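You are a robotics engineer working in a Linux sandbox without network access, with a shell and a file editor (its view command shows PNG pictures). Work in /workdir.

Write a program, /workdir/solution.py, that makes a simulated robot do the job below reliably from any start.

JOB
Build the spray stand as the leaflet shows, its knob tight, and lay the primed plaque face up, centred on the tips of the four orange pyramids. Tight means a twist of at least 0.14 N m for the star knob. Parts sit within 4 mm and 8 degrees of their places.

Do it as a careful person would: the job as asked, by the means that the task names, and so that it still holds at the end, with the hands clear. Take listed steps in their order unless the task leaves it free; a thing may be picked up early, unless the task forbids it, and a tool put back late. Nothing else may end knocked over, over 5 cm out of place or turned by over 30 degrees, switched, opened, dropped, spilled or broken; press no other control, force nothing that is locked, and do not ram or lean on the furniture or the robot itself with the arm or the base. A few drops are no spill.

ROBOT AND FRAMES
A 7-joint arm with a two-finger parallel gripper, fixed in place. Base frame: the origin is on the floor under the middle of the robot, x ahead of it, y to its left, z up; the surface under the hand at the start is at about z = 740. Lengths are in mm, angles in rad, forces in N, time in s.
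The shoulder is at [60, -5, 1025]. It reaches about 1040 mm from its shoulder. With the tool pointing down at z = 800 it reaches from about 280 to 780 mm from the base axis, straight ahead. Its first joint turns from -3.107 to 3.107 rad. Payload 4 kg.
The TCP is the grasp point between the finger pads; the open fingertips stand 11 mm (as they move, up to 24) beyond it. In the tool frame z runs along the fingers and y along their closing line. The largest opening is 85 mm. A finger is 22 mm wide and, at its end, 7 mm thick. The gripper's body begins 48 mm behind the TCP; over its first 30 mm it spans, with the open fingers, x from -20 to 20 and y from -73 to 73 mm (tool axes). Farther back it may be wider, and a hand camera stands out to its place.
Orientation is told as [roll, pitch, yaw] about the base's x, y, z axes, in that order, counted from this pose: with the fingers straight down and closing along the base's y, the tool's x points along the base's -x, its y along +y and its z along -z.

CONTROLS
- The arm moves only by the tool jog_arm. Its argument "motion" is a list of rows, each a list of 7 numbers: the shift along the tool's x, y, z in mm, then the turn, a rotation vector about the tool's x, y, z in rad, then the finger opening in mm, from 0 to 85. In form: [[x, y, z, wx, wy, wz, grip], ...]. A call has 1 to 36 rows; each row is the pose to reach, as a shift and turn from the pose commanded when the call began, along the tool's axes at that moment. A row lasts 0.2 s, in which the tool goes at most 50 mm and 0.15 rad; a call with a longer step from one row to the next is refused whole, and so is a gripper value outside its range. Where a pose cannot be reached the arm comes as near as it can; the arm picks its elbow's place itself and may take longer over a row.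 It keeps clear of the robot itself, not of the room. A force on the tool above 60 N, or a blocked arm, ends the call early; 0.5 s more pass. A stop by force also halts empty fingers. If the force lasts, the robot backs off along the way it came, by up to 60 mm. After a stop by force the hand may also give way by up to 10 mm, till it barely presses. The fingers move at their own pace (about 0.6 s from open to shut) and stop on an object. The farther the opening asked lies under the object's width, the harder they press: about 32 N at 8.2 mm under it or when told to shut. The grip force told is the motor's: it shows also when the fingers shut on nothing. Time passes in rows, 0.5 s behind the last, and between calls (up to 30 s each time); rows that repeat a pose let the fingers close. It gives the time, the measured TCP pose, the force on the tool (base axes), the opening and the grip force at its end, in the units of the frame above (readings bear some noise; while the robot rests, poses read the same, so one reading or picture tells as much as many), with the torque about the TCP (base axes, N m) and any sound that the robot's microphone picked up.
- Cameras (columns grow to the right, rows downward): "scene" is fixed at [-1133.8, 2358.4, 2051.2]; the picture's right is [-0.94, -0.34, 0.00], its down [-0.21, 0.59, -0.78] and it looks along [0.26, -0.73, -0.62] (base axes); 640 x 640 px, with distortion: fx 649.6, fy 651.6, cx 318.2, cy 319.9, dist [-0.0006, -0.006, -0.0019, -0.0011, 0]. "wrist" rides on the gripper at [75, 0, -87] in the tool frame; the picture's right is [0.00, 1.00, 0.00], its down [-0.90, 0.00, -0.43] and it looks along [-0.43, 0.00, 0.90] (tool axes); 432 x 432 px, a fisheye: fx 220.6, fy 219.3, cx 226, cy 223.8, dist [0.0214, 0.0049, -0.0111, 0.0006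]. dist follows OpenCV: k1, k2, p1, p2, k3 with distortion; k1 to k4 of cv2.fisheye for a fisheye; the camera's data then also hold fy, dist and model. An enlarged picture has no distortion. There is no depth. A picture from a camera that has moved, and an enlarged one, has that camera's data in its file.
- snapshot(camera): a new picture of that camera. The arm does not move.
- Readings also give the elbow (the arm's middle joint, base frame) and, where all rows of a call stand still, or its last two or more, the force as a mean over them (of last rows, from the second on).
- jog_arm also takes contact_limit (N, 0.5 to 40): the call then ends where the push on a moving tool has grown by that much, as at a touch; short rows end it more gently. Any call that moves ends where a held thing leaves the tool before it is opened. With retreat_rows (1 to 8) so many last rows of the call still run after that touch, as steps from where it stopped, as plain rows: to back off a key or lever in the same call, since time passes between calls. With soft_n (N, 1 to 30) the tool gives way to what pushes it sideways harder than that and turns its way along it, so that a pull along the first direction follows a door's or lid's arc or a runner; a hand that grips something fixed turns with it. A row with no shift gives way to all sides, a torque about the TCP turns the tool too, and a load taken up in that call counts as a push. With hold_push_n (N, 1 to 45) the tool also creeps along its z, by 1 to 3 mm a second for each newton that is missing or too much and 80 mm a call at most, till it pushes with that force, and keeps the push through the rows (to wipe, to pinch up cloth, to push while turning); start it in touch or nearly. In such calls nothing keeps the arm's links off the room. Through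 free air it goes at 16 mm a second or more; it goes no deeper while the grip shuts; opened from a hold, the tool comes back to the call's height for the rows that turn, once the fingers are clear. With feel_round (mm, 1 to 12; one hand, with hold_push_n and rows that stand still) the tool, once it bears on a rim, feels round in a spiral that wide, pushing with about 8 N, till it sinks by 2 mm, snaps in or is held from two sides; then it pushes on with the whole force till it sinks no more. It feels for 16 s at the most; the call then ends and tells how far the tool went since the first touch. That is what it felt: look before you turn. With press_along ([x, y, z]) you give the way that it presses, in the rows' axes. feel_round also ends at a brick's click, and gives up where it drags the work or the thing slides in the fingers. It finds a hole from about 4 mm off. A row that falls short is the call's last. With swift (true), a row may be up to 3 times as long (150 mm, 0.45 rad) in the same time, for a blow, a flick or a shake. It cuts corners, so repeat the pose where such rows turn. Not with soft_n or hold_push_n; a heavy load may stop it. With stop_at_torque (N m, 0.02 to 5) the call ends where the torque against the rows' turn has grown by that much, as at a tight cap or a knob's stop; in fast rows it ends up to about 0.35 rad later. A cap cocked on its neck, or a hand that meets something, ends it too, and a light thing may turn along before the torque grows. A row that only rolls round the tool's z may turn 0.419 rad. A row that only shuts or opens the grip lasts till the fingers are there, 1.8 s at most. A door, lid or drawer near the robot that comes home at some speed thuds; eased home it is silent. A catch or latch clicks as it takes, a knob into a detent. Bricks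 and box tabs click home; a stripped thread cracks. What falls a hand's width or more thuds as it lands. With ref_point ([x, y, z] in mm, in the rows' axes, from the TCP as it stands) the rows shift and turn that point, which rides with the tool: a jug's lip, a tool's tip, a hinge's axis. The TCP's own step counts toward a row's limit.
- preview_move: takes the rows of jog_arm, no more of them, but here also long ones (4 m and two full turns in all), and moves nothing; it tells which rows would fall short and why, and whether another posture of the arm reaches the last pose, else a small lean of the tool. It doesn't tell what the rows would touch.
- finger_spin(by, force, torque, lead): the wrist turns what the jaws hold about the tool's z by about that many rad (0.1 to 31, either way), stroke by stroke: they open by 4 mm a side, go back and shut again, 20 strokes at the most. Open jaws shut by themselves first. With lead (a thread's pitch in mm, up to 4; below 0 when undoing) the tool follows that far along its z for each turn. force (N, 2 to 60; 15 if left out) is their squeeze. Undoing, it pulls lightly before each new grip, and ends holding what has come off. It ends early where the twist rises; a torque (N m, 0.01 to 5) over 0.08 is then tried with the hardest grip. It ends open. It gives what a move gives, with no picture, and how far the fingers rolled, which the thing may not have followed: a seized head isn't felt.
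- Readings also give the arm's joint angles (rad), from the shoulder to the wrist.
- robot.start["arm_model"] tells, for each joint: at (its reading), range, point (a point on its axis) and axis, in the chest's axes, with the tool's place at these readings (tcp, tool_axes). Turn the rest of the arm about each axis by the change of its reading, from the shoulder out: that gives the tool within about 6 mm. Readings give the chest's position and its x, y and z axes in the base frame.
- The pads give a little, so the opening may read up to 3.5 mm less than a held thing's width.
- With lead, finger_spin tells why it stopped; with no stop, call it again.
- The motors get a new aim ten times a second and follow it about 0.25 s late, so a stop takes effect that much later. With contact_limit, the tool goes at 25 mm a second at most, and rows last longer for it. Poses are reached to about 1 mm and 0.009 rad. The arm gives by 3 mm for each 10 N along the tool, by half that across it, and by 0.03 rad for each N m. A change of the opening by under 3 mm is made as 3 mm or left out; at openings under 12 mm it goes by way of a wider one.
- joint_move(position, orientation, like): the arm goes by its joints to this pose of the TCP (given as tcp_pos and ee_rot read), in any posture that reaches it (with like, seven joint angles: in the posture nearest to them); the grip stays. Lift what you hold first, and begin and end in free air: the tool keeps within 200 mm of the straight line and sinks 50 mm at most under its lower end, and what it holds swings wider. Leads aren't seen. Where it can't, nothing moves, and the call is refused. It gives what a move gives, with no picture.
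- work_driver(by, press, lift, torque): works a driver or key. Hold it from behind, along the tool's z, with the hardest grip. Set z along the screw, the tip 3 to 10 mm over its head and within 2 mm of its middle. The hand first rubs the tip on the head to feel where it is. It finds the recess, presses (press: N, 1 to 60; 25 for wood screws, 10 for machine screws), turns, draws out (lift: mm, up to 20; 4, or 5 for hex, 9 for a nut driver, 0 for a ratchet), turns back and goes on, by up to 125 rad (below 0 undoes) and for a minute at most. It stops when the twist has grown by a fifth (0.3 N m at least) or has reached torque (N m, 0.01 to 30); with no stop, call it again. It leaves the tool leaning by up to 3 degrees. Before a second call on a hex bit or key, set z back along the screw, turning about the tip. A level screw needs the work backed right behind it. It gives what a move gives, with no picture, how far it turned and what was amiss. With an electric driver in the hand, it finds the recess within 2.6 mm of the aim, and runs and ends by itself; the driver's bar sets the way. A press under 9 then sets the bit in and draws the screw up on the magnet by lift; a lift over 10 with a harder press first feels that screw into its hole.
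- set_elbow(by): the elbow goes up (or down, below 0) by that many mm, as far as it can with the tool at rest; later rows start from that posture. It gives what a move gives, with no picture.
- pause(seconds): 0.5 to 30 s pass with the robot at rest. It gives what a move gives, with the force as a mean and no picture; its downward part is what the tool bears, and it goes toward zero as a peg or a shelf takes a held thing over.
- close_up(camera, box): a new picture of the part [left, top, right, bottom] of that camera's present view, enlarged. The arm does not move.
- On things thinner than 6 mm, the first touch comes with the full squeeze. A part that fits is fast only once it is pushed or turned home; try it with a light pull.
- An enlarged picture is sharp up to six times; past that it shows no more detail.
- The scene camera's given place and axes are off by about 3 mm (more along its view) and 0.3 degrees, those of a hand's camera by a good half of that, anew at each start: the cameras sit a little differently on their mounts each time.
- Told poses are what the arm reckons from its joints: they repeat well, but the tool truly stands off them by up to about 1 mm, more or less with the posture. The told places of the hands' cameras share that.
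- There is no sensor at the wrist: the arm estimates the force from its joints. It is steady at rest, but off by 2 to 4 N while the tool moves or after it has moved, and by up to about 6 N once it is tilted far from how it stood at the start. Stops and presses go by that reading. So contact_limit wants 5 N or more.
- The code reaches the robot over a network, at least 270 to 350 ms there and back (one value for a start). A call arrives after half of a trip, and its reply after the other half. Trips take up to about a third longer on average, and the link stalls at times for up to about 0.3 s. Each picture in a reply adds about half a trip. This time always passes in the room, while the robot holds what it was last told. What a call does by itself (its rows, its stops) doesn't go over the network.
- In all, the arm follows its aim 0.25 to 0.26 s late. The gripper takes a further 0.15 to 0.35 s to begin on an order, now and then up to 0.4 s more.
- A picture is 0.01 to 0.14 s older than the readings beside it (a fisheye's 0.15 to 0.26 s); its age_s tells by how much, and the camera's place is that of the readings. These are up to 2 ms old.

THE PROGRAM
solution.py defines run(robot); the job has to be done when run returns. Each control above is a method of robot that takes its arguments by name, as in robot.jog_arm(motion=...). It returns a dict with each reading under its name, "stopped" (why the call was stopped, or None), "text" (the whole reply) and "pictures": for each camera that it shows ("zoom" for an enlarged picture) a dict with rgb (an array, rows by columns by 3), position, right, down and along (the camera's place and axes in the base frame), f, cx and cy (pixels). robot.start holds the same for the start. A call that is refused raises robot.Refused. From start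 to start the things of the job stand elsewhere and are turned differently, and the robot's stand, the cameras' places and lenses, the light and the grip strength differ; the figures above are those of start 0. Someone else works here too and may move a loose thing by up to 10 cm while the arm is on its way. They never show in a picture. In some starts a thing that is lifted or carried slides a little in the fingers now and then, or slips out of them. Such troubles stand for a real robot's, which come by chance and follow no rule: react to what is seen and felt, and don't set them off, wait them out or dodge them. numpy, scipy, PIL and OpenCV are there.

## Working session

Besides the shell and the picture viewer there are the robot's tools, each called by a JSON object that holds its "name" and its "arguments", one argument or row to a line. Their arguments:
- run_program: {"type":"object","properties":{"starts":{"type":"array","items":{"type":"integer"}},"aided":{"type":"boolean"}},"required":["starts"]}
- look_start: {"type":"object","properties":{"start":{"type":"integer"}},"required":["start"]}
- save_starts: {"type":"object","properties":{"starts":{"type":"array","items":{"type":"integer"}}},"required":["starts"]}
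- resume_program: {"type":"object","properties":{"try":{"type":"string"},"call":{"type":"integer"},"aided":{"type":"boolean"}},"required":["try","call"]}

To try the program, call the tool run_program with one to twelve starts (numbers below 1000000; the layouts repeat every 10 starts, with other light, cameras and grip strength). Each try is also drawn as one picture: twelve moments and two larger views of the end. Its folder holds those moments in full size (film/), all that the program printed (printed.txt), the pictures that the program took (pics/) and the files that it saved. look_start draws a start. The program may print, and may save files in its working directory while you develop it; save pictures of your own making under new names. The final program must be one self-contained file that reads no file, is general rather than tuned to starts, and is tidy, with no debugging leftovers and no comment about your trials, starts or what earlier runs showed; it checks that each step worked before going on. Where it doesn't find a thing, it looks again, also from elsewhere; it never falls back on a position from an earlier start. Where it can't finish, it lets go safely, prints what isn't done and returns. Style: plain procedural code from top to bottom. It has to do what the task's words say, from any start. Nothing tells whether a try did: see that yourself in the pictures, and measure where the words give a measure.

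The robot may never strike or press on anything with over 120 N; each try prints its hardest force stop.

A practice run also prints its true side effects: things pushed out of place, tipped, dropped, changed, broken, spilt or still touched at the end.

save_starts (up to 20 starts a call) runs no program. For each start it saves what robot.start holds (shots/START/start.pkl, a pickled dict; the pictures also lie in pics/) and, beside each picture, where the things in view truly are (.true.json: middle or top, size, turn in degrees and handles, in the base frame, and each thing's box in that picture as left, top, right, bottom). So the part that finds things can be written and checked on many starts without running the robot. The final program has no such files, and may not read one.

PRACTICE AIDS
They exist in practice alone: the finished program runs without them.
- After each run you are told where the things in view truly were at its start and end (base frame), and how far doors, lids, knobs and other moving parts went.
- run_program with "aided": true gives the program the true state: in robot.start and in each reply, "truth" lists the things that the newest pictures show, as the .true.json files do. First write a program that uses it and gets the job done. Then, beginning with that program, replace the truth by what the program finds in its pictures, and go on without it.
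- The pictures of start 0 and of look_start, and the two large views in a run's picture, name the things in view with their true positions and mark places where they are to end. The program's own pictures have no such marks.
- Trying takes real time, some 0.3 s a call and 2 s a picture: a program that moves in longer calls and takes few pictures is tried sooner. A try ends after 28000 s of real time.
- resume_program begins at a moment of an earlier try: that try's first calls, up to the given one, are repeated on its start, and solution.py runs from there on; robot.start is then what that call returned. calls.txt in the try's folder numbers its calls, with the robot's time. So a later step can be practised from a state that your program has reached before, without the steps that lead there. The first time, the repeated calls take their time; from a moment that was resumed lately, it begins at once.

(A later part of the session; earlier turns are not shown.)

```bash
cd /workdir; ls; wc -l src/*.py; cat dev/build.sh; ls -d tries/* 2>/dev/null | tail -3; ls
```

```text
dev
pics
runs
shots
solution.py
src
start0
  340 src/a_shapes.py
  242 src/b_motion.py
  128 src/c_sight.py
  196 src/d_fit.py
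  273 src/e_survey.py
  376 src/f_grasp.py
  227 src/g_job.py
 1782 total
#!/bin/bash
# usage: dev/build.sh [extra dev files]
cd /workdir; cat src/*.py "$@" > solution.py; python3 -c "import ast;ast.parse(open('solution.py').read())"; wc -l solution.py
dev
pics
runs
shots
solution.py
src
start0
```

```bash
cd /workdir; cat src/a_shapes.py src/b_motion.py
```

```text
"""Build the spray stand as its leaflet shows and lay the primed plaque on it.

The parts are found with the hand's camera: by colour from high up, then by
fitting their edges to two enlarged pictures. Every part is measured again in
the fingers before it is set down, and once more where it ends.
Lengths are in mm, angles in rad, poses are 4 x 4 matrices in the base frame.
"""
import cv2
import numpy as np
from scipy.optimize import linear_sum_assignment
from scipy.spatial import ConvexHull
from scipy.spatial.transform import Rotation

PI = np.pi
DEG = PI / 180
UP = np.array([0.0, 0.0, 1.0])


class Trouble(Exception):
    """A step did not work."""


class DeadEnd(Trouble):
    """A step has tried all that it knows."""


# ---------------------------------------------------------------- poses

def shift(x, y, z):
    T = np.eye(4)
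    T[:3, 3] = x, y, z
    return T


def turn(x, y, z):
    T = np.eye(4)
    T[:3, :3] = Rotation.from_rotvec([x, y, z]).as_matrix()
    return T


def apply(T, points):
    return points @ T[:3, :3].T + T[:3, 3]


def inverse(T):
    back = np.eye(4)
    back[:3, :3] = T[:3, :3].T
    back[:3, 3] = -T[:3, :3].T @ T[:3, 3]
    return back


def rotvec(T):
    return Rotation.from_matrix(T[:3, :3]).as_rotvec()


def length(v):
    return np.linalg.norm(v, axis=-1)


def unit(v):
    return v / (length(v)[..., None] + 1e-12)


def tilt_of(T):
    return np.arccos(np.clip(T[2, 2], -1, 1))


def yaw_of(T):
    return np.arctan2(T[1, 0] - T[0, 1], T[0, 0] + T[1, 1])


def wrap(angle):
    return (angle + PI) % (2 * PI) - PI


DOWN = turn(PI, 0, 0)


# ---------------------------------------------------------------- shapes
# A shape has convex solids (for what hides what), points on its skin (for
# keeping clear), points on its edges (for fitting it to pictures), the turns
# that leave it alike, and the directions that point up when it rests on a
# level. An edge row holds: place, direction, the normals of both faces, and 1
# if the edge is a rounded one that shows only as an outline.

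def circle(radius, count=48, x=0.0, y=0.0):
    a = np.arange(count) * 2 * PI / count
    return np.stack([x + radius * np.cos(a), y + radius * np.sin(a)], 1)


def rectangle(x, y, radius=0.0):
    signs = np.array([[1, 1], [-1, 1], [-1, -1], [1, -1]])
    if not radius:
        return signs * np.array([x, y]) / 2
    a = (np.arange(4)[:, None] + np.linspace(0, 1, 4)) * PI / 2
    arcs = radius * np.stack([np.cos(a), np.sin(a)], 2)
    return (signs[:, None] * (np.array([x, y]) / 2 - radius) + arcs).reshape(-1, 2)


def at_height(outline, z):
    return np.column_stack([outline, np.full(len(outline), z)])


def prism(outline, low, high):
    return np.vstack([at_height(outline, low), at_height(outline, high)])


def block(x0, x1, y0, y1, z0, z1):
    return prism(np.array([[x0, y0], [x1, y0], [x1, y1], [x0, y1]], float), z0, z1)


def edge(a, b, face1, face2, step, rounded=0):
    a, b = np.asarray(a, float), np.asarray(b, float)
    count = max(1, int(round(length(b - a) / step)))
    along = (np.arange(count)[:, None] + 0.5) / count
    rest = np.hstack([unit(b - a), face1, face2, rounded])
    return np.hstack([a + along * (b - a), np.tile(rest, (count, 1))])


def side_normals(outline):
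    d = unit(np.roll(outline, -1, 0) - outline)
    return np.column_stack([d[:, 1], -d[:, 0], np.zeros(len(d))])


def rim(outline, z, up, step, hole=False):
    """The edge round a face that looks up (1) or down (-1), or round a hole in it."""
    points, sides = at_height(outline, z), side_normals(outline)
    return np.vstack([edge(a, b, up * UP, up * UP if hole else side, step)
                      for a, b, side in zip(points, np.roll(points, -1, 0), sides)])


def uprights(outline, low, high, step, rounded=1):
    sides = side_normals(outline)
    return np.vstack([edge([*p, low], [*p, high], n1, n2, step, rounded)
                      for p, n1, n2 in zip(outline, np.roll(sides, 1, 0), sides)])


def moved_edges(T, edges):
    turned = [edges[:, i:i + 3] @ T[:3, :3].T for i in (3, 6, 9)]
    return np.hstack([apply(T, edges[:, :3]), *turned, edges[:, 12:]])


def skin_of(hull, step):
    rows = []
    for corners, plane in zip(hull.points[hull.simplices], hull.equations):
        sides = length(np.roll(corners, 1, 0) - np.roll(corners, -1, 0))
        a, b, c = np.roll(corners, -np.argmin(sides), 0)
        for s in np.linspace(0, 1, int(sides.max() / step) + 2):
            across = np.linspace(0, 1, int(s * sides.min() / step) + 2)[:, None]
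            points = a + s * (b - a + across * (c - b))
            rows.append(np.hstack([points, np.tile(plane[:3], (len(points), 1))]))
    return np.vstack(rows)


def make_shape(solids, edges=(), folds=1, step=3.0, sides=()):
    hulls = [ConvexHull(corners) for corners in solids]
    skin = np.vstack([skin_of(hull, step) for hull in hulls])
    skin = skin[np.unique(np.floor(skin[:, :3] / step), axis=0, return_index=True)[1]]
    corners = np.vstack(solids)
    middle = np.average([s.mean(0) for s in solids], 0, [h.volume for h in hulls])
    return {"solids": [np.unique(h.equations.round(4), axis=0) for h in hulls],
            "skin": skin[:, :3], "normals": skin[:, 3:], "corners": corners,
            "middle": middle, "radius": length(corners - middle).max(), "large": np.ptp(corners) > 100,
            "axis": np.eye(3)[np.ptp(corners[:, :2], axis=0).argmax()],
            "edges": np.vstack(edges) if len(edges) else None, "rests": unit(np.array([UP, *sides])),
            "twins": [turn(0, 0, 2 * PI * k / folds) for k in range(folds)]}


BOARD = np.array([840.0, 320.0, 15.0])
PLATE, POST_TOP, STUD_TOP = 10.0, 90.5, 105.0
COLUMN, ARM, BOSS, KNOB, PYRAMID, PLAQUE = 50.0, 20.0, 32.0, 18.0, 47.0, 19.0
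DISH_REACH, DISH_FLOOR, WINDOW, PITCH = 80.0, 15.0, 29.3, 1.25
TWIST = 0.25  # N m on the knob; the job asks for at least 0.14


def board_shape():
    outline = rectangle(*BOARD[:2])
    return make_shape([prism(outline, -BOARD[2], 0)], [rim(outline, 0, 1, 12)], 2, 40)


def foot_shape():
    plate = rectangle(128.6, 128.6, 2)
    slant = turn(0, 0, PI / 4)[:2, :2]
    post, top = rectangle(16, 16) @ slant, rectangle(14.4, 14.4) @ slant
    return make_shape(
        [prism(plate, 0, PLATE), prism(post, PLATE, POST_TOP), prism(circle(3.6, 8), POST_TOP, STUD_TOP)],
        [rim(plate, PLATE, 1, 4), rim(top, POST_TOP, 1, 1.2, True), rim(circle(3, 20), STUD_TOP, 1, 1, True),
         uprights(post, 30, POST_TOP - 3, 4)], 4)


def column_shape():
    outline, hole, half = rectangle(34, 34, 3), rectangle(17.6, 17.6), COLUMN / 2
    edges = [uprights(outline, -half, half, 3)]
    for up in (1, -1):
        edges += [rim(outline, up * half, up, 2.5), rim(hole, up * half, up, 2.5, True)]
    shape = make_shape([prism(outline, -half, half)], edges, 4, sides=[(1, 0, 0)])
    shape["twins"] += [twin @ DOWN for twin in shape["twins"]]
    return shape


def arm_shape(boss):
    outer, neck = 42.5, 17.0
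    a = np.linspace(-1, 1, 44) * (PI - np.arcsin(neck / outer))
    end = np.stack([DISH_REACH + outer * np.cos(a), outer * np.sin(a)], 1)
    outline = np.vstack([end, -end])
    top, bottom = rim(outline, ARM, 1, 3), rim(outline, 0, -1, 5)
    edges = [e[np.abs(e[:, 0]) > 19] for e in (top, bottom)]
    edges.append(rim(rectangle(17.8, 17.8), boss * ARM / 2, -1, 2, True))
    solids = []
    for s in (1, -1):
        edges.append(rim(circle(38.25, 48, s * DISH_REACH), ARM, 1, 3, True))
        solids += [prism(circle(outer, 20, s * DISH_REACH), 0, DISH_FLOOR),
                   block(s * 18, s * 42, -neck, neck, 0, ARM)]
    if boss:
        square = rectangle(34, 34, 3)
        solids.append(prism(square, ARM / 2, BOSS))
        edges += [rim(square, BOSS, 1, 2), rim(rectangle(17.6, 17.6), BOSS, 1, 2, True)]
    else:
        solids.append(block(-18, 18, -neck, neck, 0, ARM / 2))
        edges.append(rim(rectangle(17.8, 17.8), ARM / 2, 1, 2, True))
        edges += [edge([x, -neck, ARM], [x, neck, ARM], UP, UP, 2) for x in (-18, 18)]
    shape = make_shape(solids, edges, 2, sides=[(0, 1, 0), -UP])
    shape["skin"] = np.vstack([shape["skin"], top[:, :3]])
    shape["normals"] = np.vstack([shape["normals"], top[:, 6:9]])
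    return shape


def knob_shape():
    lobes = circle(1) * (16.5 + 1.45 * np.cos(np.arange(48) * PI / 4))[:, None]
    shoulder = rim(lobes, 16.8, 1, 3)[length(lobes) > 17.4]
    shoulder[:, 12] = 1
    return make_shape([prism(circle(16.3, 18), 5, KNOB), prism(circle(11.5, 12), 0, 5)],
                      [rim(circle(16.1, 36), KNOB, 1, 3, True), rim(lobes, 4.8, -1, 3), shoulder,
                       uprights(lobes, 6, 15, 3), rim(circle(11.5, 24), 0, -1, 4),
                       rim(circle(4.2, 12), 0, -1, 3, True)], 6, sides=[(0, 1, 0), (0, 0, -1)])


def pyramid_shape():
    """Three legs with a ring at each foot; one ridge runs along x. The faces are cut out in arches."""
    thirds = [turn(0, 0, 2 * PI * k / 3) for k in range(3)]
    toe = at_height(np.array([[28.37, -4.95], [29.85, -1.66], [29.85, 1.66], [28.37, 4.95]]), 1.0)
    peak = at_height(np.array([[1.08, -0.51], [1.28, -0.2], [1.28, 0.2], [1.08, 0.51]]), 47.18)
    base, tip = (np.vstack([apply(T, corners) for T in thirds]) for corners in (toe, peak))
    faces = unit(np.cross(np.roll(base, -1, 0) - base, tip - base))
    edges = [edge(b + 0.08 * (t - b), t, n1, n2, 2.2, 1)
             for b, t, n1, n2 in zip(base, tip, np.roll(faces, 1, 0), faces)]
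    s = np.linspace(-1, 1, 25)
    arch = np.column_stack([-13.55 - 5.04 * s ** 2 + 1.68 * s ** 4, 21 * s, 15.98 - 12.42 * s ** 2 + 0.45 * s ** 4])
    ring = circle(4.02, 18, 31.59, -5.81)
    leg = [edge(a, b, faces[7], -UP, 4) for a, b in zip(arch, arch[1:])]
    for z, up in ((2, 1), (0, -1)):
        leg += [rim(ring, z, up, 2, True)[(ring[:, 1] < -3.5) | (ring[:, 0] > 34)],
                rim(circle(1.5, 6, 31.59, -5.81), z, up, 2, True),
                edge([33.1, -1.5, z], [33.1, 1.3, z], up * UP, up * UP, 1.4),
                edge([32.8, 1.6, z], [30.4, 1.6, z], up * UP, up * UP, 1.2)]
    edges += [moved_edges(T, np.vstack(leg)) for T in thirds]
    rings = [apply(T, prism(ring[::3], 0, 1.5)) for T in thirds]
    shape = make_shape([np.vstack([base, tip]), *rings], edges, 3, sides=[(0.905, -0.133, -0.404)])
    cap = make_shape([np.vstack([base + 0.36 * (tip - base), tip]), *rings])
    return dict(shape, solids=cap["solids"], middle=np.array([0, 0, 20.0]))


def plaque_shape():
    outline = rectangle(146, 178)
    quarter = np.array([[39.65, 0], [39.3, 9], [38.5, 17], [36.4, 23], [32.6, 25.2], [26, 26.1], [13, 27.1]])
    half = np.vstack([quarter, [[0, 27.4]], quarter[:0:-1] * [-1, 1]])
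    window = np.vstack([half, -half]) + [0, WINDOW]
    solids = [block(-73, 73, -89, 2, 0, PLAQUE), block(-73, 73, 56.6, 89, 0, PLAQUE),
              block(-73, -39.6, 2, 56.6, 0, PLAQUE), block(39.6, 73, 2, 56.6, 0, PLAQUE)]
    rebate = rectangle(92.4, 67.4) + [0, WINDOW]
    edges = [rim(outline, PLAQUE, 1, 4), rim(outline, 0, -1, 8), rim(window, PLAQUE, 1, 2.5, True),
             rim(rebate, 0, -1, 2.5, True), rim(window, 7.4, -1, 2.5, True)]
    shape = make_shape(solids, edges, sides=[(1, 0, 0), (-1, 0, 0), -UP])
    return dict(shape, middle=np.array([0, 0, PLAQUE / 2]))


def joined_shape(things):
    """These things as one shape, in the frame of the first."""
    parts = [(SHAPES[t["kind"]], inverse(things[0]["pose"]) @ t["pose"]) for t in things]
    skin = np.vstack([apply(T, shape["skin"]) for shape, T in parts])
    return {"solids": [planes @ inverse(T) for shape, T in parts for planes in shape["solids"]], "skin": skin,
            "edges": np.vstack([moved_edges(T, shape["edges"]) for shape, T in parts]),
            "middle": skin.mean(0), "radius": length(skin - skin.mean(0)).max(),
            "large": True, "axis": np.eye(3)[0], "twins": [np.eye(4), turn(0, 0, PI)], "rests": UP[None]}


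def strips_shape():
    """The room that the two strips under the plaque take up, in the plaque's frame."""
    return make_shape([block(-48, 48, 62, 86, -20, -3), block(-48, 48, -68, -44, -20, -3)], step=10)


def leaflet_shape():
    """The room that the leaflet and its rest take up behind the board."""
    return make_shape([np.vstack([block(-250, 250, 0, 260, 0, 15), block(-250, 250, 160, 260, 15, 275)])], step=12)


def open_hand_outline():
    """Edges of the pads and the palm of the wide open hand, as its own camera sees them."""
    lines = np.array([[11.28, 47.57, 6.87, 11.22, 42.28, 6.83], [6.75, 42.44, 10.26, -5.58, 42.42, 10.19],
                      [-11.22, 42.88, 3.84, -11.29, 42.86, -24.57], [11.49, 48.71, 4.96, 11.39, 48.8, -0.95],
                      [-10.63, 45.55, -26.76, -10.62, 42.46, -26.74], [8.54, 15.14, -47.81, 8.54, 7.64, -47.81],
                      [8.15, 6.71, -47.96, 4.86, 0.07, -47.9]]).reshape(-1, 2, 3)
    front = np.array([1.0, 0.0, 0.0])
    edges = [edge(a, b, front, front, length(b - a) / 10) for a, b in np.vstack([lines, lines * [1, -1, 1]])]
    return {"edges": np.vstack(edges), "solids": [], "middle": np.zeros(3), "radius": 1, "twins": [np.eye(4)]}


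SHAPES = {"board": board_shape(), "leaflet": leaflet_shape(), "strips": strips_shape(), "foot": foot_shape(),
          "column": column_shape(), "blue arm": arm_shape(False), "white arm": arm_shape(True),
          "knob": knob_shape(), "pyramid": pyramid_shape(), "plaque": plaque_shape()}
# Where the leaflet puts the parts of the stand, in the foot's frame and in their order.
PLACES = {"column": shift(0, 0, PLATE + COLUMN / 2) @ turn(0, 0, PI / 4),
          "blue arm": shift(0, 0, PLATE + COLUMN) @ turn(0, 0, PI / 4),
          "white arm": shift(0, 0, PLATE + COLUMN) @ turn(0, 0, 3 * PI / 4),
          "knob": shift(0, 0, PLATE + COLUMN + BOSS)}
HANDS = {}


def fingertip(gap):
    """How far the fingertips stand beyond the TCP at this opening."""
    return 11 + np.sqrt(57.15 ** 2 - (gap / 2 - 5.2) ** 2) - np.sqrt(57.15 ** 2 - 37.3 ** 2)


def hand_shape(gap):
    """The gripper and the wrist with all that stands out from them, in the tool frame."""
    gap = int(round(gap))
    if gap not in HANDS:
        y, z = gap / 2, fingertip(gap)
        side = [block(-11, 11, y, y + 7, z - 38, z), block(-8, 8, y + 6, y + 14, z - 42, z - 4),
                np.vstack([block(-18, 18, y + 1, y + 13, z - 52, z - 39), block(-20, 20, 6, 20, -84, -76)]),
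                np.vstack([block(-14, 14, y + 6, y + 31, z - 52, z - 37),
                           block(-14, 14, 20, 0.55 * y + 50, z - 100, z - 88)])]
        body = [block(-18, 18, -30, 30, -92, -60), block(-12, 12, -20, 20, -60, -48),
                prism(circle(40, 12), -160, -88), block(-60, -25, -18, 18, -114, -73)]
        shape = make_shape(side + [s * [1, -1, 1] for s in side] + body, step=5.0)
        rear = make_shape([block(45, 100, -14, 14, -116, -76), block(30, 72, -47, 47, -152, -122),
                           prism(circle(50, 12), -340, -160)], step=12.0)
        shape["skin"] = np.vstack([shape["skin"], side[0], side[0] * [1, -1, 1], rear["skin"], rear["corners"]])
        HANDS[gap] = shape
    return HANDS[gap]


# ---------------------------------------------------------------- room
# NOW holds the robot, its last reply, the pose and opening last commanded, the
# things as last seen, those of them that make up the stand so far, and the thing
# in the hand with its pose in the tool frame.

NOW = {}
CELL, REACH = 2.0, 1200.0
CEILING = BOARD[2] + PLATE + COLUMN  # the underside of the mounted cross arms, over the table


def all_of(kind):
    return [t for t in NOW["things"] if t["kind"] == kind]


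def others(*things):
    return [t for t in NOW["things"] if not any(t is x for x in (*things, NOW["held"]))]


def place_of(kind):
    return NOW["stand"][0]["pose"] @ PLACES[kind]


def stand_to_be():
    return [{"kind": kind, "pose": place_of(kind)} for kind in PLACES]


def placed(thing, what):
    """A thing's middle, corners or skin in the base frame."""
    return apply(thing["pose"], SHAPES[thing["kind"]][what])


def gap_between(a, b):
    """Roughly how far apart two things are, seen from above."""
    radii = SHAPES[a["kind"]]["radius"] + SHAPES[b["kind"]]["radius"]
    return length((placed(a, "middle") - placed(b, "middle"))[:2]) - radii


def aloft(thing):
    return placed(thing, "corners")[:, 2].min() > NOW["table"] + CEILING - 12


def cells_of(points):
    index = np.clip(np.rint((points[..., :2] + REACH) / CELL), 0, 2 * REACH / CELL).astype(int)
    return index[..., 0], index[..., 1]


def height_map(things):
    """How high the table, the fixtures and these things stand, cell by cell."""
    heights = np.full((int(2 * REACH / CELL) + 1,) * 2, NOW["table"], np.float32)
    for thing in NOW["fixtures"] + things:
        skin = placed(thing, "skin")
        np.maximum.at(heights, cells_of(skin), skin[:, 2])
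        i, j = cells_of(placed(thing, "corners"))
        patch = np.s_[i.min():i.max() + 1, j.min():j.max() + 1]
        grid = np.moveaxis(np.mgrid[patch], 0, -1) * CELL - REACH
        for planes in SHAPES[thing["kind"]]["solids"]:
            planes = planes @ inverse(thing["pose"])
            rise = np.where(np.abs(planes[:, 2]) < 1e-4, 1e-4, planes[:, 2])
            z = -(grid @ planes[:, :2].T + planes[:, 3]) / rise
            top, bottom = z[..., rise > 0].min(-1), z[..., rise < 0].max(-1)
            heights[patch] = np.maximum(heights[patch], np.where(top >= bottom, top, 0))
    return heights


def widened(heights, margin):
    size = 2 * int(round(margin / CELL)) + 1
    return cv2.dilate(heights, cv2.getStructuringElement(cv2.MORPH_ELLIPSE, (size, size)))


def distance_from(cells):
    return CELL * cv2.distanceTransform(np.uint8(~cells), cv2.DIST_L2, 3)


def heights_to_clear():
    """The heights of all that isn't held, widened. A dropped thing may stand on end anywhere near where it fell."""
    heights = widened(height_map(others()), 12)
    for thing in others():
        if thing.get("dropped"):
            size, place = 1.6 * SHAPES[thing["kind"]]["radius"], np.zeros(heights.shape, bool)
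            place[cells_of(placed(thing, "middle"))] = True
            heights = np.maximum(heights, (distance_from(place) < size) * (NOW["table"] + BOARD[2] + size))
    return heights


def headroom(heights, T, points):
    """How far the lowest of these points, placed by T, stays above what is under it."""
    points = apply(T, points)
    return (points[:, 2] - heights[cells_of(points)]).min()


def carried_points():
    points = hand_shape(NOW["reply"]["finger_gap"])["skin"]
    if NOW["held"]:
        return np.vstack([points, apply(NOW["hold"], SHAPES[NOW["held"]["kind"]]["skin"][::3])])
    return np.vstack([points, hand_shape(NOW["gap"])["skin"]])


# ---------------------------------------------------------------- moving

SHOULDER = np.array([60.0, 0.0, 1025.0])
UPPER_ARM, FOREARM, HAND = 420.8, 314.3, 309.4
UPRIGHT = np.diag([-1.0, 1.0, -1.0])


def joints_for(T):
    """The joint angles for a pose, with the elbow straight up."""
    wrist = T[:3, 3] - HAND * T[:3, 2] - SHOULDER
    q1 = np.arctan2(wrist[1], wrist[0])
    q4 = np.arccos(np.clip((wrist @ wrist - UPPER_ARM ** 2 - FOREARM ** 2) / (2 * UPPER_ARM * FOREARM), -1, 1))
    q2 = np.arctan2(length(wrist[:2]), wrist[2]) - np.arctan2(FOREARM * np.sin(q4), UPPER_ARM + FOREARM * np.cos(q4))
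    M = (turn(0, 0, q1) @ turn(0, q2 + q4, 0)).T @ T
    return np.array([q1, q2, 0, q4, -np.arctan2(M[1, 2], M[0, 2]), np.arccos(np.clip(M[2, 2], -1, 1)),
                     wrap(PI - np.arctan2(M[2, 1], -M[2, 0]))])


def strain(T):
    """0 for an easy posture, growing toward the joints' ends; infinite beyond them."""
    _, _, _, q4, q5, q6, q7 = joints_for(T)
    spare = np.array([q4 - 0.42, 2.45 - q4, 1.9 - abs(q5), q6 - 0.3, 1.95 - q6, (2.65 - abs(q7)) / 2])
    return np.inf if spare.min() < 0 else (np.maximum(0, 1 - spare / 0.4) ** 2).sum()


def azimuth(point):
    return np.arctan2(point[1] - SHOULDER[1], point[0] - SHOULDER[0])


def to_polar(T):
    """Azimuth, radius and height of the TCP, then the tool's lean and heading against the radius."""
    a = azimuth(T[:3, 3])
    local = turn(0, 0, -a) @ T @ DOWN
    heading = yaw_of(local)
    return np.array([a, length((T[:3, 3] - SHOULDER)[:2]), T[2, 3],
                     *rotvec(local @ turn(0, 0, -heading))[:2], heading])


def from_polar(a, radius, z, lean_x, lean_y, heading):
    return (shift(*SHOULDER[:2], z) @ turn(0, 0, a) @ shift(radius, 0, 0)
            @ turn(lean_x, lean_y, 0) @ turn(0, 0, heading) @ DOWN)


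def raised(T, by):
    return shift(0, 0, by) @ T


def tool_pose():
    T = shift(*NOW["reply"]["tcp_pos"])
    T[:3, :3] = Rotation.from_euler("xyz", NOW["reply"]["ee_rot"]).as_matrix() @ UPRIGHT
    return T


def apart(A, B):
    return length(A[:3, 3] - B[:3, 3]), length(rotvec(inverse(A) @ B))


def near(A, B, distance, angle):
    return (np.array(apart(A, B)) < (distance, angle)).all()


def line(A, B, step=40.0):
    distance, angle = apart(A, B)
    count = int(max(distance / step, angle / 0.11)) + 1
    way, swing = B[:3, 3] - A[:3, 3], rotvec(inverse(A) @ B)
    return [shift(*way * s) @ A @ turn(*swing * s) for s in np.arange(1, count + 1) / count]


def check_still_held():
    thing = NOW["held"]
    if thing:
        thing["pose"] = tool_pose() @ NOW["hold"]
        if "left the tool" in str(NOW["reply"]["stopped"]) or NOW["reply"]["finger_gap"] < 0.6 * NOW["width"]:
            raise Trouble(f"the {thing['kind']} slipped in the fingers")


def jog(poses, gap=None, **options):
    """Run through the poses. Returns why the arm stopped early, or None."""
    if gap is not None:
        NOW["gap"] = gap
    for first in range(0, len(poses), 20):
        part = poses[first:first + 20]
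        steps = [inverse(NOW["aim"]) @ T for T in part]
        rows = [[float(v) for v in (*S[:3, 3], *rotvec(S), NOW["gap"])] for S in steps]
        NOW["reply"] = NOW["robot"].jog_arm(motion=rows, **options)
        stopped, pushing = NOW["reply"]["stopped"], "hold_push_n" in options
        if not stopped and not pushing and not near(tool_pose(), part[-1], 12, 0.06):
            stopped = "it fell short"
        NOW["aim"] = tool_pose() if stopped or pushing else part[-1]
        check_still_held()
        if stopped:
            return stopped
    return None


def slide(T, step=40.0, **options):
    return jog(line(NOW["aim"], T, step), **options)


def set_gap(gap):
    jog([NOW["aim"]] * 2, gap)


def swing_to(T):
    """Go by the joints, which also brings the arm into its plain posture."""
    angles = Rotation.from_matrix(T[:3, :3] @ UPRIGHT).as_euler("xyz")
    NOW["reply"] = NOW["robot"].joint_move(position=T[:3, 3].tolist(), orientation=angles.tolist(),
                                           like=joints_for(T).tolist())
    NOW["aim"] = tool_pose()


def travel(T, gap=None):
    """Go to T on an arc round the robot, over all that is in the way. A load is carried no higher than it must be."""
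    if gap is not None:
        NOW["gap"] = gap
    begin = to_polar(NOW["aim"])
    end = min((to_polar(T) + [0, 0, 0, 0, 0, turns * 2 * PI] for turns in (0, 1, -1)),
              key=lambda e: max(abs(joints_for(from_polar(*w))[6]) for w in np.linspace(begin, e, 30)))
    distance, _ = apart(NOW["aim"], T)
    count = int(distance / 12 + length((end - begin)[[0, 3, 4, 5]]) / 0.06) + 2
    way = np.linspace(begin, end, count)
    heights, points = heights_to_clear(), carried_points()
    if distance > 150 and not NOW["held"]:
        heights = np.maximum(heights, NOW["table"] + 65)
    needed = np.array([w[2] + 14 - headroom(heights, from_polar(*w), points) for w in way])
    if NOW["held"]:
        needed += 0.12 * SHAPES[NOW["held"]["kind"]]["radius"]
        between = np.abs(np.subtract.outer(range(count), range(count)))
        way[:, 2] = np.maximum(min(begin[2], end[2]), (needed - 14 * np.maximum(0, between - 1)).max(1))
    else:
        way[:, 2] = np.maximum(way[:, 2], needed.max())
    for w in way:
        while joints_for(from_polar(*w))[3] < 0.36 and w[1] > 400:
            w[1] -= 3
    across, step = [from_polar(*w) for w in way], 25.0 if NOW["held"] else 40.0
    poses = line(NOW["aim"], across[0], step) + [across[0]]
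    for here, ahead in zip(across, across[1:]):
        if not near(poses[-1], ahead, step, 0.11):
            poses += line(poses[-1], here, step)
    poses += line(poses[-1], across[-1], step) + [across[-1]] + line(across[-1], T, step)
    stopped = jog(poses)
    if stopped:
        raise Trouble(f"the arm stopped on its way: {stopped}")
```

```bash
cd /workdir; cat src/c_sight.py src/d_fit.py
```

```text
# ---------------------------------------------------------------- pictures

def camera_pose(picture):
    T = np.eye(4)
    T[:3] = np.column_stack([picture[k] for k in ("right", "down", "along", "position")])
    return T


def project(view, points):
    p = apply(inverse(view["pose"]), points)
    if "dist" not in view:
        return p[..., :2] / np.maximum(p[..., 2:], 1) * view["f"] + (view["cx"], view["cy"])
    angle = np.arctan2(length(p[..., :2]), p[..., 2])[..., None]
    bent = angle * np.polyval([*view["dist"][::-1], 1], np.minimum(angle, 1.3) ** 2)
    return unit(p[..., :2]) * bent * (view["f"], view["fy"]) + (view["cx"], view["cy"])


def hand_and_load(T):
    """The hand at T and what it holds, as (shape, pose) pairs."""
    bodies = [(hand_shape(NOW["reply"]["finger_gap"]), T)]
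    if NOW["held"]:
        bodies.append((SHAPES[NOW["held"]["kind"]], T @ NOW["hold"]))
    return bodies


def bodies_of(things):
    return [(SHAPES[t["kind"]], t["pose"]) for t in things]


def view_from(reply, name):
    view = dict(reply["pictures"][name], tool=tool_pose(), hand=hand_and_load(tool_pose()))
    view["pose"] = camera_pose(view)
    view["pose"][:3, 3] = apply(view["tool"], NOW["mount"][:3, 3])
    return view


def wide_look():
    return view_from(NOW["robot"].snapshot(camera="wrist"), "wrist")


def lens_at(T):
    return dict(NOW["lens"], pose=T @ NOW["mount"])


def in_view(lens, points):
    size = lens["rgb"].shape[0]
    off = project(lens, points) - size / 2
    return (np.abs(off).max(1) < 0.48 * size) & (length(off) < 0.52 * size)


def close_look(points, margin):
    """An enlarged picture of these points with a margin (mm) round them."""
    lens = lens_at(tool_pose())
    pixels, size = project(lens, points), lens["rgb"].shape[0]
    extra = margin * lens["f"] / length(points.mean(0) - lens["pose"][:3, 3])
    half = np.clip(np.ptp(pixels, axis=0).max() / 2 + extra, size / 12, size / 3.2)
    middle = np.clip((pixels.min(0) + pixels.max(0)) / 2, half, size - half)
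    box = [int(v) for v in (*(middle - half), *(middle + half))]
    return view_from(NOW["robot"].close_up(camera="wrist", box=box), "zoom")


def looks_at(points, margin):
    """Enlarged pictures of those of the points that are in view, as many as it takes to show them sharp."""
    lens = lens_at(tool_pose())
    points = points[in_view(lens, points)]
    if len(points) < 8:
        return []
    pixels = project(lens, points)
    along = pixels[:, np.ptp(pixels, axis=0).argmax()]
    if np.ptp(along) < 160:
        return [close_look(points, margin)]
    first = along < (along.min() + along.max()) / 2
    return looks_at(points[first], margin) + looks_at(points[~first], margin)


def hidden(points, eye, bodies, grow=0.0):
    """Which points a body, grown by so much, hides from the eye."""
    found = np.zeros(len(points), bool)
    for shape, T in bodies:
        p, e = apply(inverse(T), points), apply(inverse(T), eye)
        nearest = e + (p - e) * np.clip((p - e) @ (shape["middle"] - e) / length(p - e) ** 2, 0, 1)[:, None]
        if not (length(nearest - shape["middle"]) < shape["radius"] + grow).any():
            continue
        for planes in shape["solids"]:
            start = p @ planes[:, :3].T + planes[:, 3] - grow
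            rate = (e - p) @ planes[:, :3].T
            cross = -start / np.where(np.abs(rate) < 1e-9, 1e-9, rate)
            enter = np.where(rate < -1e-9, cross, 0).max(1)
            leave = np.where(rate < -1e-9, 1, cross).min(1)
            found |= leave > enter
    return found


def share_seen(T, points, things):
    """The share of the points that the camera would see with the tool at T."""
    lens = lens_at(T)
    eye = lens["pose"][:3, 3]
    return np.mean(in_view(lens, points) & ~hidden(points, eye, hand_and_load(T), 3)
                   & ~hidden(points, eye, bodies_of(things), -2))


def two_looks(points, face, things, variant):
    """Pictures of the points from two places side by side, not edge on to a face. A variant looks from elsewhere."""
    middle, size = points.mean(0), np.ptp(points, axis=0).max()
    heights, body = heights_to_clear(), carried_points()
    heading_now, options = to_polar(NOW["aim"])[5], []
    wanted = heading_now + (variant and np.copysign(PI / 2, -heading_now))
    leans = [(0, 0), (0, -0.25), (0, -0.5), (0, 0.3), (0, -0.8)]
    for lean in leans + [(side * x, y) for side in (1, -1) for x, y in ((0.45, 0), (0.8, 0), (0.55, -0.55))]:
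        for heading in np.arange(-3, 4) * PI / 4 + 0.4 * variant % (PI / 4):
            frame = shift(*middle) @ turn(0, 0, azimuth(middle)) @ turn(*lean, 0) @ turn(0, 0, heading) @ DOWN
            for distance in 165 + 0.35 * size + np.array([0, 45, 100]):
                pair = [frame @ shift(0, side * 0.27 * distance, -distance) @ shift(*-NOW["mount"][:3, 3])
                        for side in (-1, 1)]
                cost = max(map(strain, pair)) + 2 * np.hypot(*lean) + distance / 120 + 0.2 * abs(heading - wanted)
                options.append((cost + 10 * max(0, 0.6 - abs(frame[:3, 2] @ face)), pair))
    best = (np.inf, None)
    for cost, pair in sorted(options, key=lambda o: o[0]):
        if cost < best[0] and min(headroom(heights, T, body) for T in pair) > 10:
            cost += 6 * sum(1 - share_seen(T, points, things) for T in pair)
            best = min(best, (cost, pair), key=lambda o: o[0])
    views = []
    for T in sorted(best[1] or [], key=lambda T: apart(T, NOW["aim"])[0]):
        travel(T)
        views += looks_at(points, 24)
    return views


# ---------------------------------------------------------------- fitting edges

FREE = np.array([30, 30, 30, 1, 1, 1])
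NO_TILT = np.array([30, 30, 30, 2e-4, 2e-4, 1])
SURE = 0.72  # the share of a shape's edges that is found when the fit is surely right
BIN, TURNS = 5, 8


def blur(image, sigma):
    return cv2.GaussianBlur(image.astype(np.float32), (0, 0), sigma)


def sample(image, pixels):
    return cv2.remap(image, pixels.astype(np.float32), None, cv2.INTER_LINEAR, borderMode=cv2.BORDER_REPLICATE)


def slopes(view):
    """The gradients of the picture's lightness and two hues, along its columns and rows, in units of their grain."""
    if "slopes" not in view:
        image = np.sqrt(view["rgb"] + 4.0) @ unit(np.array([[1, 1, 1], [1, 0, -1], [1, -2, 1]])).T
        image = blur(image, 0.7 if "dist" in view else 1.2)
        gx, gy = cv2.Sobel(image, -1, 1, 0) / 8, cv2.Sobel(image, -1, 0, 1) / 8
        grain = 0.012 + 1.3 * np.median(np.hypot(gx, gy), (0, 1))
        view["slopes"] = gx / grain, gy / grain
    return view["slopes"]


def contrast(gx, gy, nx, ny):
    return np.maximum(0, length(gx * nx + gy * ny) - 0.7 * length(gx * ny - gy * nx))


def seen_edges(view, shape, T, blockers=None):
    """The edge points that show: place, pixel, the edge's normal in the picture, and weight."""
    edges, eye = moved_edges(T, shape["edges"]), view["pose"][:3, 3]
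    toward = unit(eye - edges[:, :3])
    a, b = (edges[:, 6:9] * toward).sum(1), (edges[:, 9:12] * toward).sum(1)
    keep = np.where(edges[:, 12] > 0, a * b < 0, np.maximum(a, b) > 0.1)
    pixels = project(view, edges[:, :3])
    keep &= (pixels > 3).all(1) & (pixels < np.array(view["rgb"].shape[1::-1]) - 4).all(1)
    if blockers is not None:
        points = edges[keep, :3]
        keep[keep] = ~hidden(points, eye, [(shape, T)], -0.7) & ~hidden(points, eye, blockers, 0.3)
    points, along, pixels = edges[keep, :3], edges[keep, 3:6], pixels[keep]
    tangent = unit(project(view, points + 0.1 * along) - pixels)
    return points, pixels, tangent[:, ::-1] * [1, -1], length(np.cross(along, toward[keep]))


def match_edges(view, shape, T, blockers, reach):
    """For each edge point that shows: how motion shifts it, how far off (mm) the picture's edge is, and how clear."""
    points, pixels, normals, weights = seen_edges(view, shape, T, blockers)
    if not len(points):
        return np.zeros((0, 6)), np.zeros(0), np.zeros(0), np.zeros(0)
    rates = np.stack([((project(view, points + d) - pixels) * normals).sum(1) for d in np.eye(3) * 0.1], 1) * 10
    scale = length(rates)
    span = max(2.0, reach * np.median(scale))
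    steps = np.arange(-int(span) - 6, int(span) + 7)
    across = pixels[:, None] + steps[:, None] * normals[:, None]
    profile = contrast(*(sample(g, across) for g in slopes(view)), normals[:, None, :1], normals[:, None, 1:])
    left, middle, right = profile[:, 4:-6], profile[:, 5:-5], profile[:, 6:-4]
    clear = np.maximum(0, middle - np.minimum(profile[:, :-10], profile[:, 10:]) - 0.6)
    clear = clear / (clear + 1.5) * ((middle >= left) & (middle > right))
    off = steps[5:-5] + (right - left) / np.maximum(2 * (2 * middle - left - right), 1e-6)
    rows, best = np.arange(len(points)), (clear * np.exp(-(steps[5:-5] / span) ** 2)).argmax(1)
    clear = clear[rows, best]
    rates /= scale[:, None]
    levers = np.hstack([rates, np.cross(points - apply(T, shape["middle"]), rates)])
    return levers, np.where(clear > 0, off[rows, best] / scale, 0), clear, weights


def fit(shape, T, views, things=(), loose=FREE, axes=np.eye(4), reaches=(4, 3, 2, 1.5, 1, 0.7, 0.7), prior=None):
    """Shift and turn the shape till its edges lie on those in the pictures.

    It may leave the prior pose by about `loose`, along and about `axes`. Returns the
    pose, the share of its edges that were found, and the evidence that they give.
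    """
    prior = T if prior is None else prior
    stiffness = np.kron(np.eye(2), axes[:3, :3].T) / loose[:, None]
    for reach in (*reaches, None):
        found = [match_edges(v, shape, T, v["hand"] + bodies_of(things), reach or 1.0) for v in views]
        levers, off, clear, weights = (np.concatenate(column) for column in zip(*found))
        if reach is None:
            break
        middle = apply(T, shape["middle"])
        drift = np.hstack([middle - apply(prior, shape["middle"]), rotvec(T @ inverse(prior))])
        step = np.zeros(6)
        for _ in range(3):
            w = weights * clear ** 2 / (1 + ((off - levers @ step) / (0.35 * reach)) ** 2)
            step = np.linalg.solve((levers.T * w) @ levers + stiffness.T @ stiffness,
                                   levers.T @ (w * off) - stiffness.T @ stiffness @ drift)
        T = shift(*middle + step[:3]) @ turn(*step[3:]) @ shift(*-middle) @ T
    hits = np.minimum(1, 2 * clear) * np.exp(-(off / (0.55 + shape["radius"] / 300)) ** 2)
    return T, weights @ hits / (weights.sum() + 10), weights @ (hits - 0.35)


def evidence(result):
    return result[2]


def edge_maps(view):
    """Coarse maps of the picture's edges, one for each of several directions."""
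    if "maps" not in view:
        maps = []
        for a in np.arange(TURNS) * PI / TURNS:
            edge_map = contrast(*slopes(view), np.float32(np.cos(a)), np.float32(np.sin(a)))
            edge_map = np.maximum(0, edge_map - cv2.GaussianBlur(edge_map, (0, 0), 4) - 0.5)
            edge_map = cv2.dilate(edge_map / (edge_map + 1.5), np.ones((BIN, BIN)))
            maps.append(cv2.GaussianBlur(edge_map, (0, 0), 0.7 * BIN)[::BIN, ::BIN])
        view["maps"] = np.array(maps)
    return view["maps"]


def search(shape, poses, shifts, views):
    """For each pose the best of the shifts; (score, pose) pairs, best first."""
    middle, tables = apply(poses[0], shape["middle"]), []
    for view in views:
        cells = np.rint((project(view, middle + shifts) - project(view, middle)) / BIN).astype(int)
        wide = min(np.abs(cells).max(), 40)
        padded = np.pad(edge_maps(view) - 0.15, ((0, 0), (wide, wide + 1), (wide, wide + 1)))
        windows = np.lib.stride_tricks.sliding_window_view(padded, (2 * wide + 1,) * 2, (1, 2))
        tables.append((view, windows, np.clip(cells + wide, 0, 2 * wide)))
    results = []
    for T in poses:
        scores = 0
        for view, windows, cells in tables:
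            _, pixels, normals, weights = (column[::2] for column in seen_edges(view, shape, T))
            u, v = np.rint(pixels / BIN).astype(int).T
            k = np.rint(np.arctan2(normals[:, 1], normals[:, 0]) * TURNS / PI).astype(int) % TURNS
            scores = scores + np.tensordot(weights.astype(np.float32), windows[k, v, u], 1)[cells[:, 1], cells[:, 0]]
        results.append((scores.max(), shift(*shifts[scores.argmax()]) @ T))
    return sorted(results, key=lambda r: -r[0])


def alike(shape, A, B, distance, angle):
    """Whether two poses of a shape are this near to each other, its symmetry aside."""
    return (length(apply(A, shape["middle"]) - apply(B, shape["middle"])) < distance
            and min(apart(A @ twin, B)[1] for twin in shape["twins"]) < angle)


def twin_like(shape, T, model):
    """Of the poses that look like T, the most upright one that is turned most like the model."""
    return min((T @ twin for twin in shape["twins"]), key=lambda U: 10 * tilt_of(U) + apart(U, model)[1])


def best_fit(shape, poses, shifts, views, things, count=5, **options):
    """Search, then fit the best few poses that differ from each other."""
    seeds = []
    for _, T in search(shape, poses, shifts, views)[:40 * count]:
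        if len(seeds) < count and not any(alike(shape, T, S, 3.5, 10 / shape["radius"]) for S in seeds):
            seeds.append(T)
    return max((fit(shape, T, views, things, **options) for T in seeds), key=evidence)


def lattice(*axes):
    return np.stack(np.meshgrid(*axes), -1).reshape(-1, len(axes))


def heading_of(shape, T):
    x, y = T[:2, :3] @ shape["axis"]
    return np.arctan2(y, x)


def with_up(shape, up, heading, middle):
    """The pose of a shape with this direction of its own pointing up, and its long axis at this heading."""
    tipped = turn(*unit(np.cross(up, UP) + [1e-6, 0, 0]) * np.arccos(np.clip(up[2], -1, 1)))
    return shift(*middle) @ turn(0, 0, heading - heading_of(shape, tipped)) @ tipped @ shift(*-shape["middle"])


def directions(count):
    """Unit vectors spread evenly over all directions."""
    k = np.arange(count) + 0.5
    z, around = 1 - 2 * k / count, k * PI * (3 - np.sqrt(5))
    return np.column_stack([np.sqrt(1 - z ** 2) * np.cos(around), np.sqrt(1 - z ** 2) * np.sin(around), z])


def locate(shape, guess, views, things):
    """The pose of a shape near the guess, resting on a level or not, and the share of its edges found there."""
    middle, across = apply(guess, shape["middle"]), np.arange(-24, 25, 1.5)
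    if shape["large"]:
        yaws = heading_of(shape, guess) + np.add.outer([0, 180], np.arange(-9, 10, 3)).ravel() * DEG
        ups = [up for up in directions(900) if abs(up @ guess[2, :3]) > 0.8 and (shape["rests"] @ up).max() > 0.3]
        heights, between = np.arange(-9, 10, 3), 1.5 * DEG
    else:
        yaws, ups, heights, between = np.arange(0, 360, 15) * DEG, directions(260), np.arange(-24, 31, 3), 7 * DEG
    resting = [best_fit(shape, [with_up(shape, up, yaw + d, middle) for yaw in yaws for d in (0, between)],
                        lattice(across, across, heights), views, things, 6, loose=NO_TILT) for up in shape["rests"]]
    level = max(resting, key=evidence)
    best = max((fit(shape, T, views, things, reaches=(3, 2, 1.5, 1, 0.7)) for T in (level[0], guess)), key=evidence)
    if max(best[1], level[1]) < SURE:
        ups = [up for up in ups if np.argmax([apply(twin, up) @ [0.5, 0.2, 0.8] for twin in shape["twins"]]) == 0]
        poses = [with_up(shape, up, yaw, middle) for up in ups for yaw in yaws]
        tipped = best_fit(shape, poses, lattice(across, across, np.arange(-24, 37, 3)), views, things, 12)
        best = max(best, tipped, key=evidence)
    T, share, _ = level if evidence(level) > evidence(best) - 0.06 * abs(evidence(best)) else best
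    return twin_like(shape, T, guess), share
```

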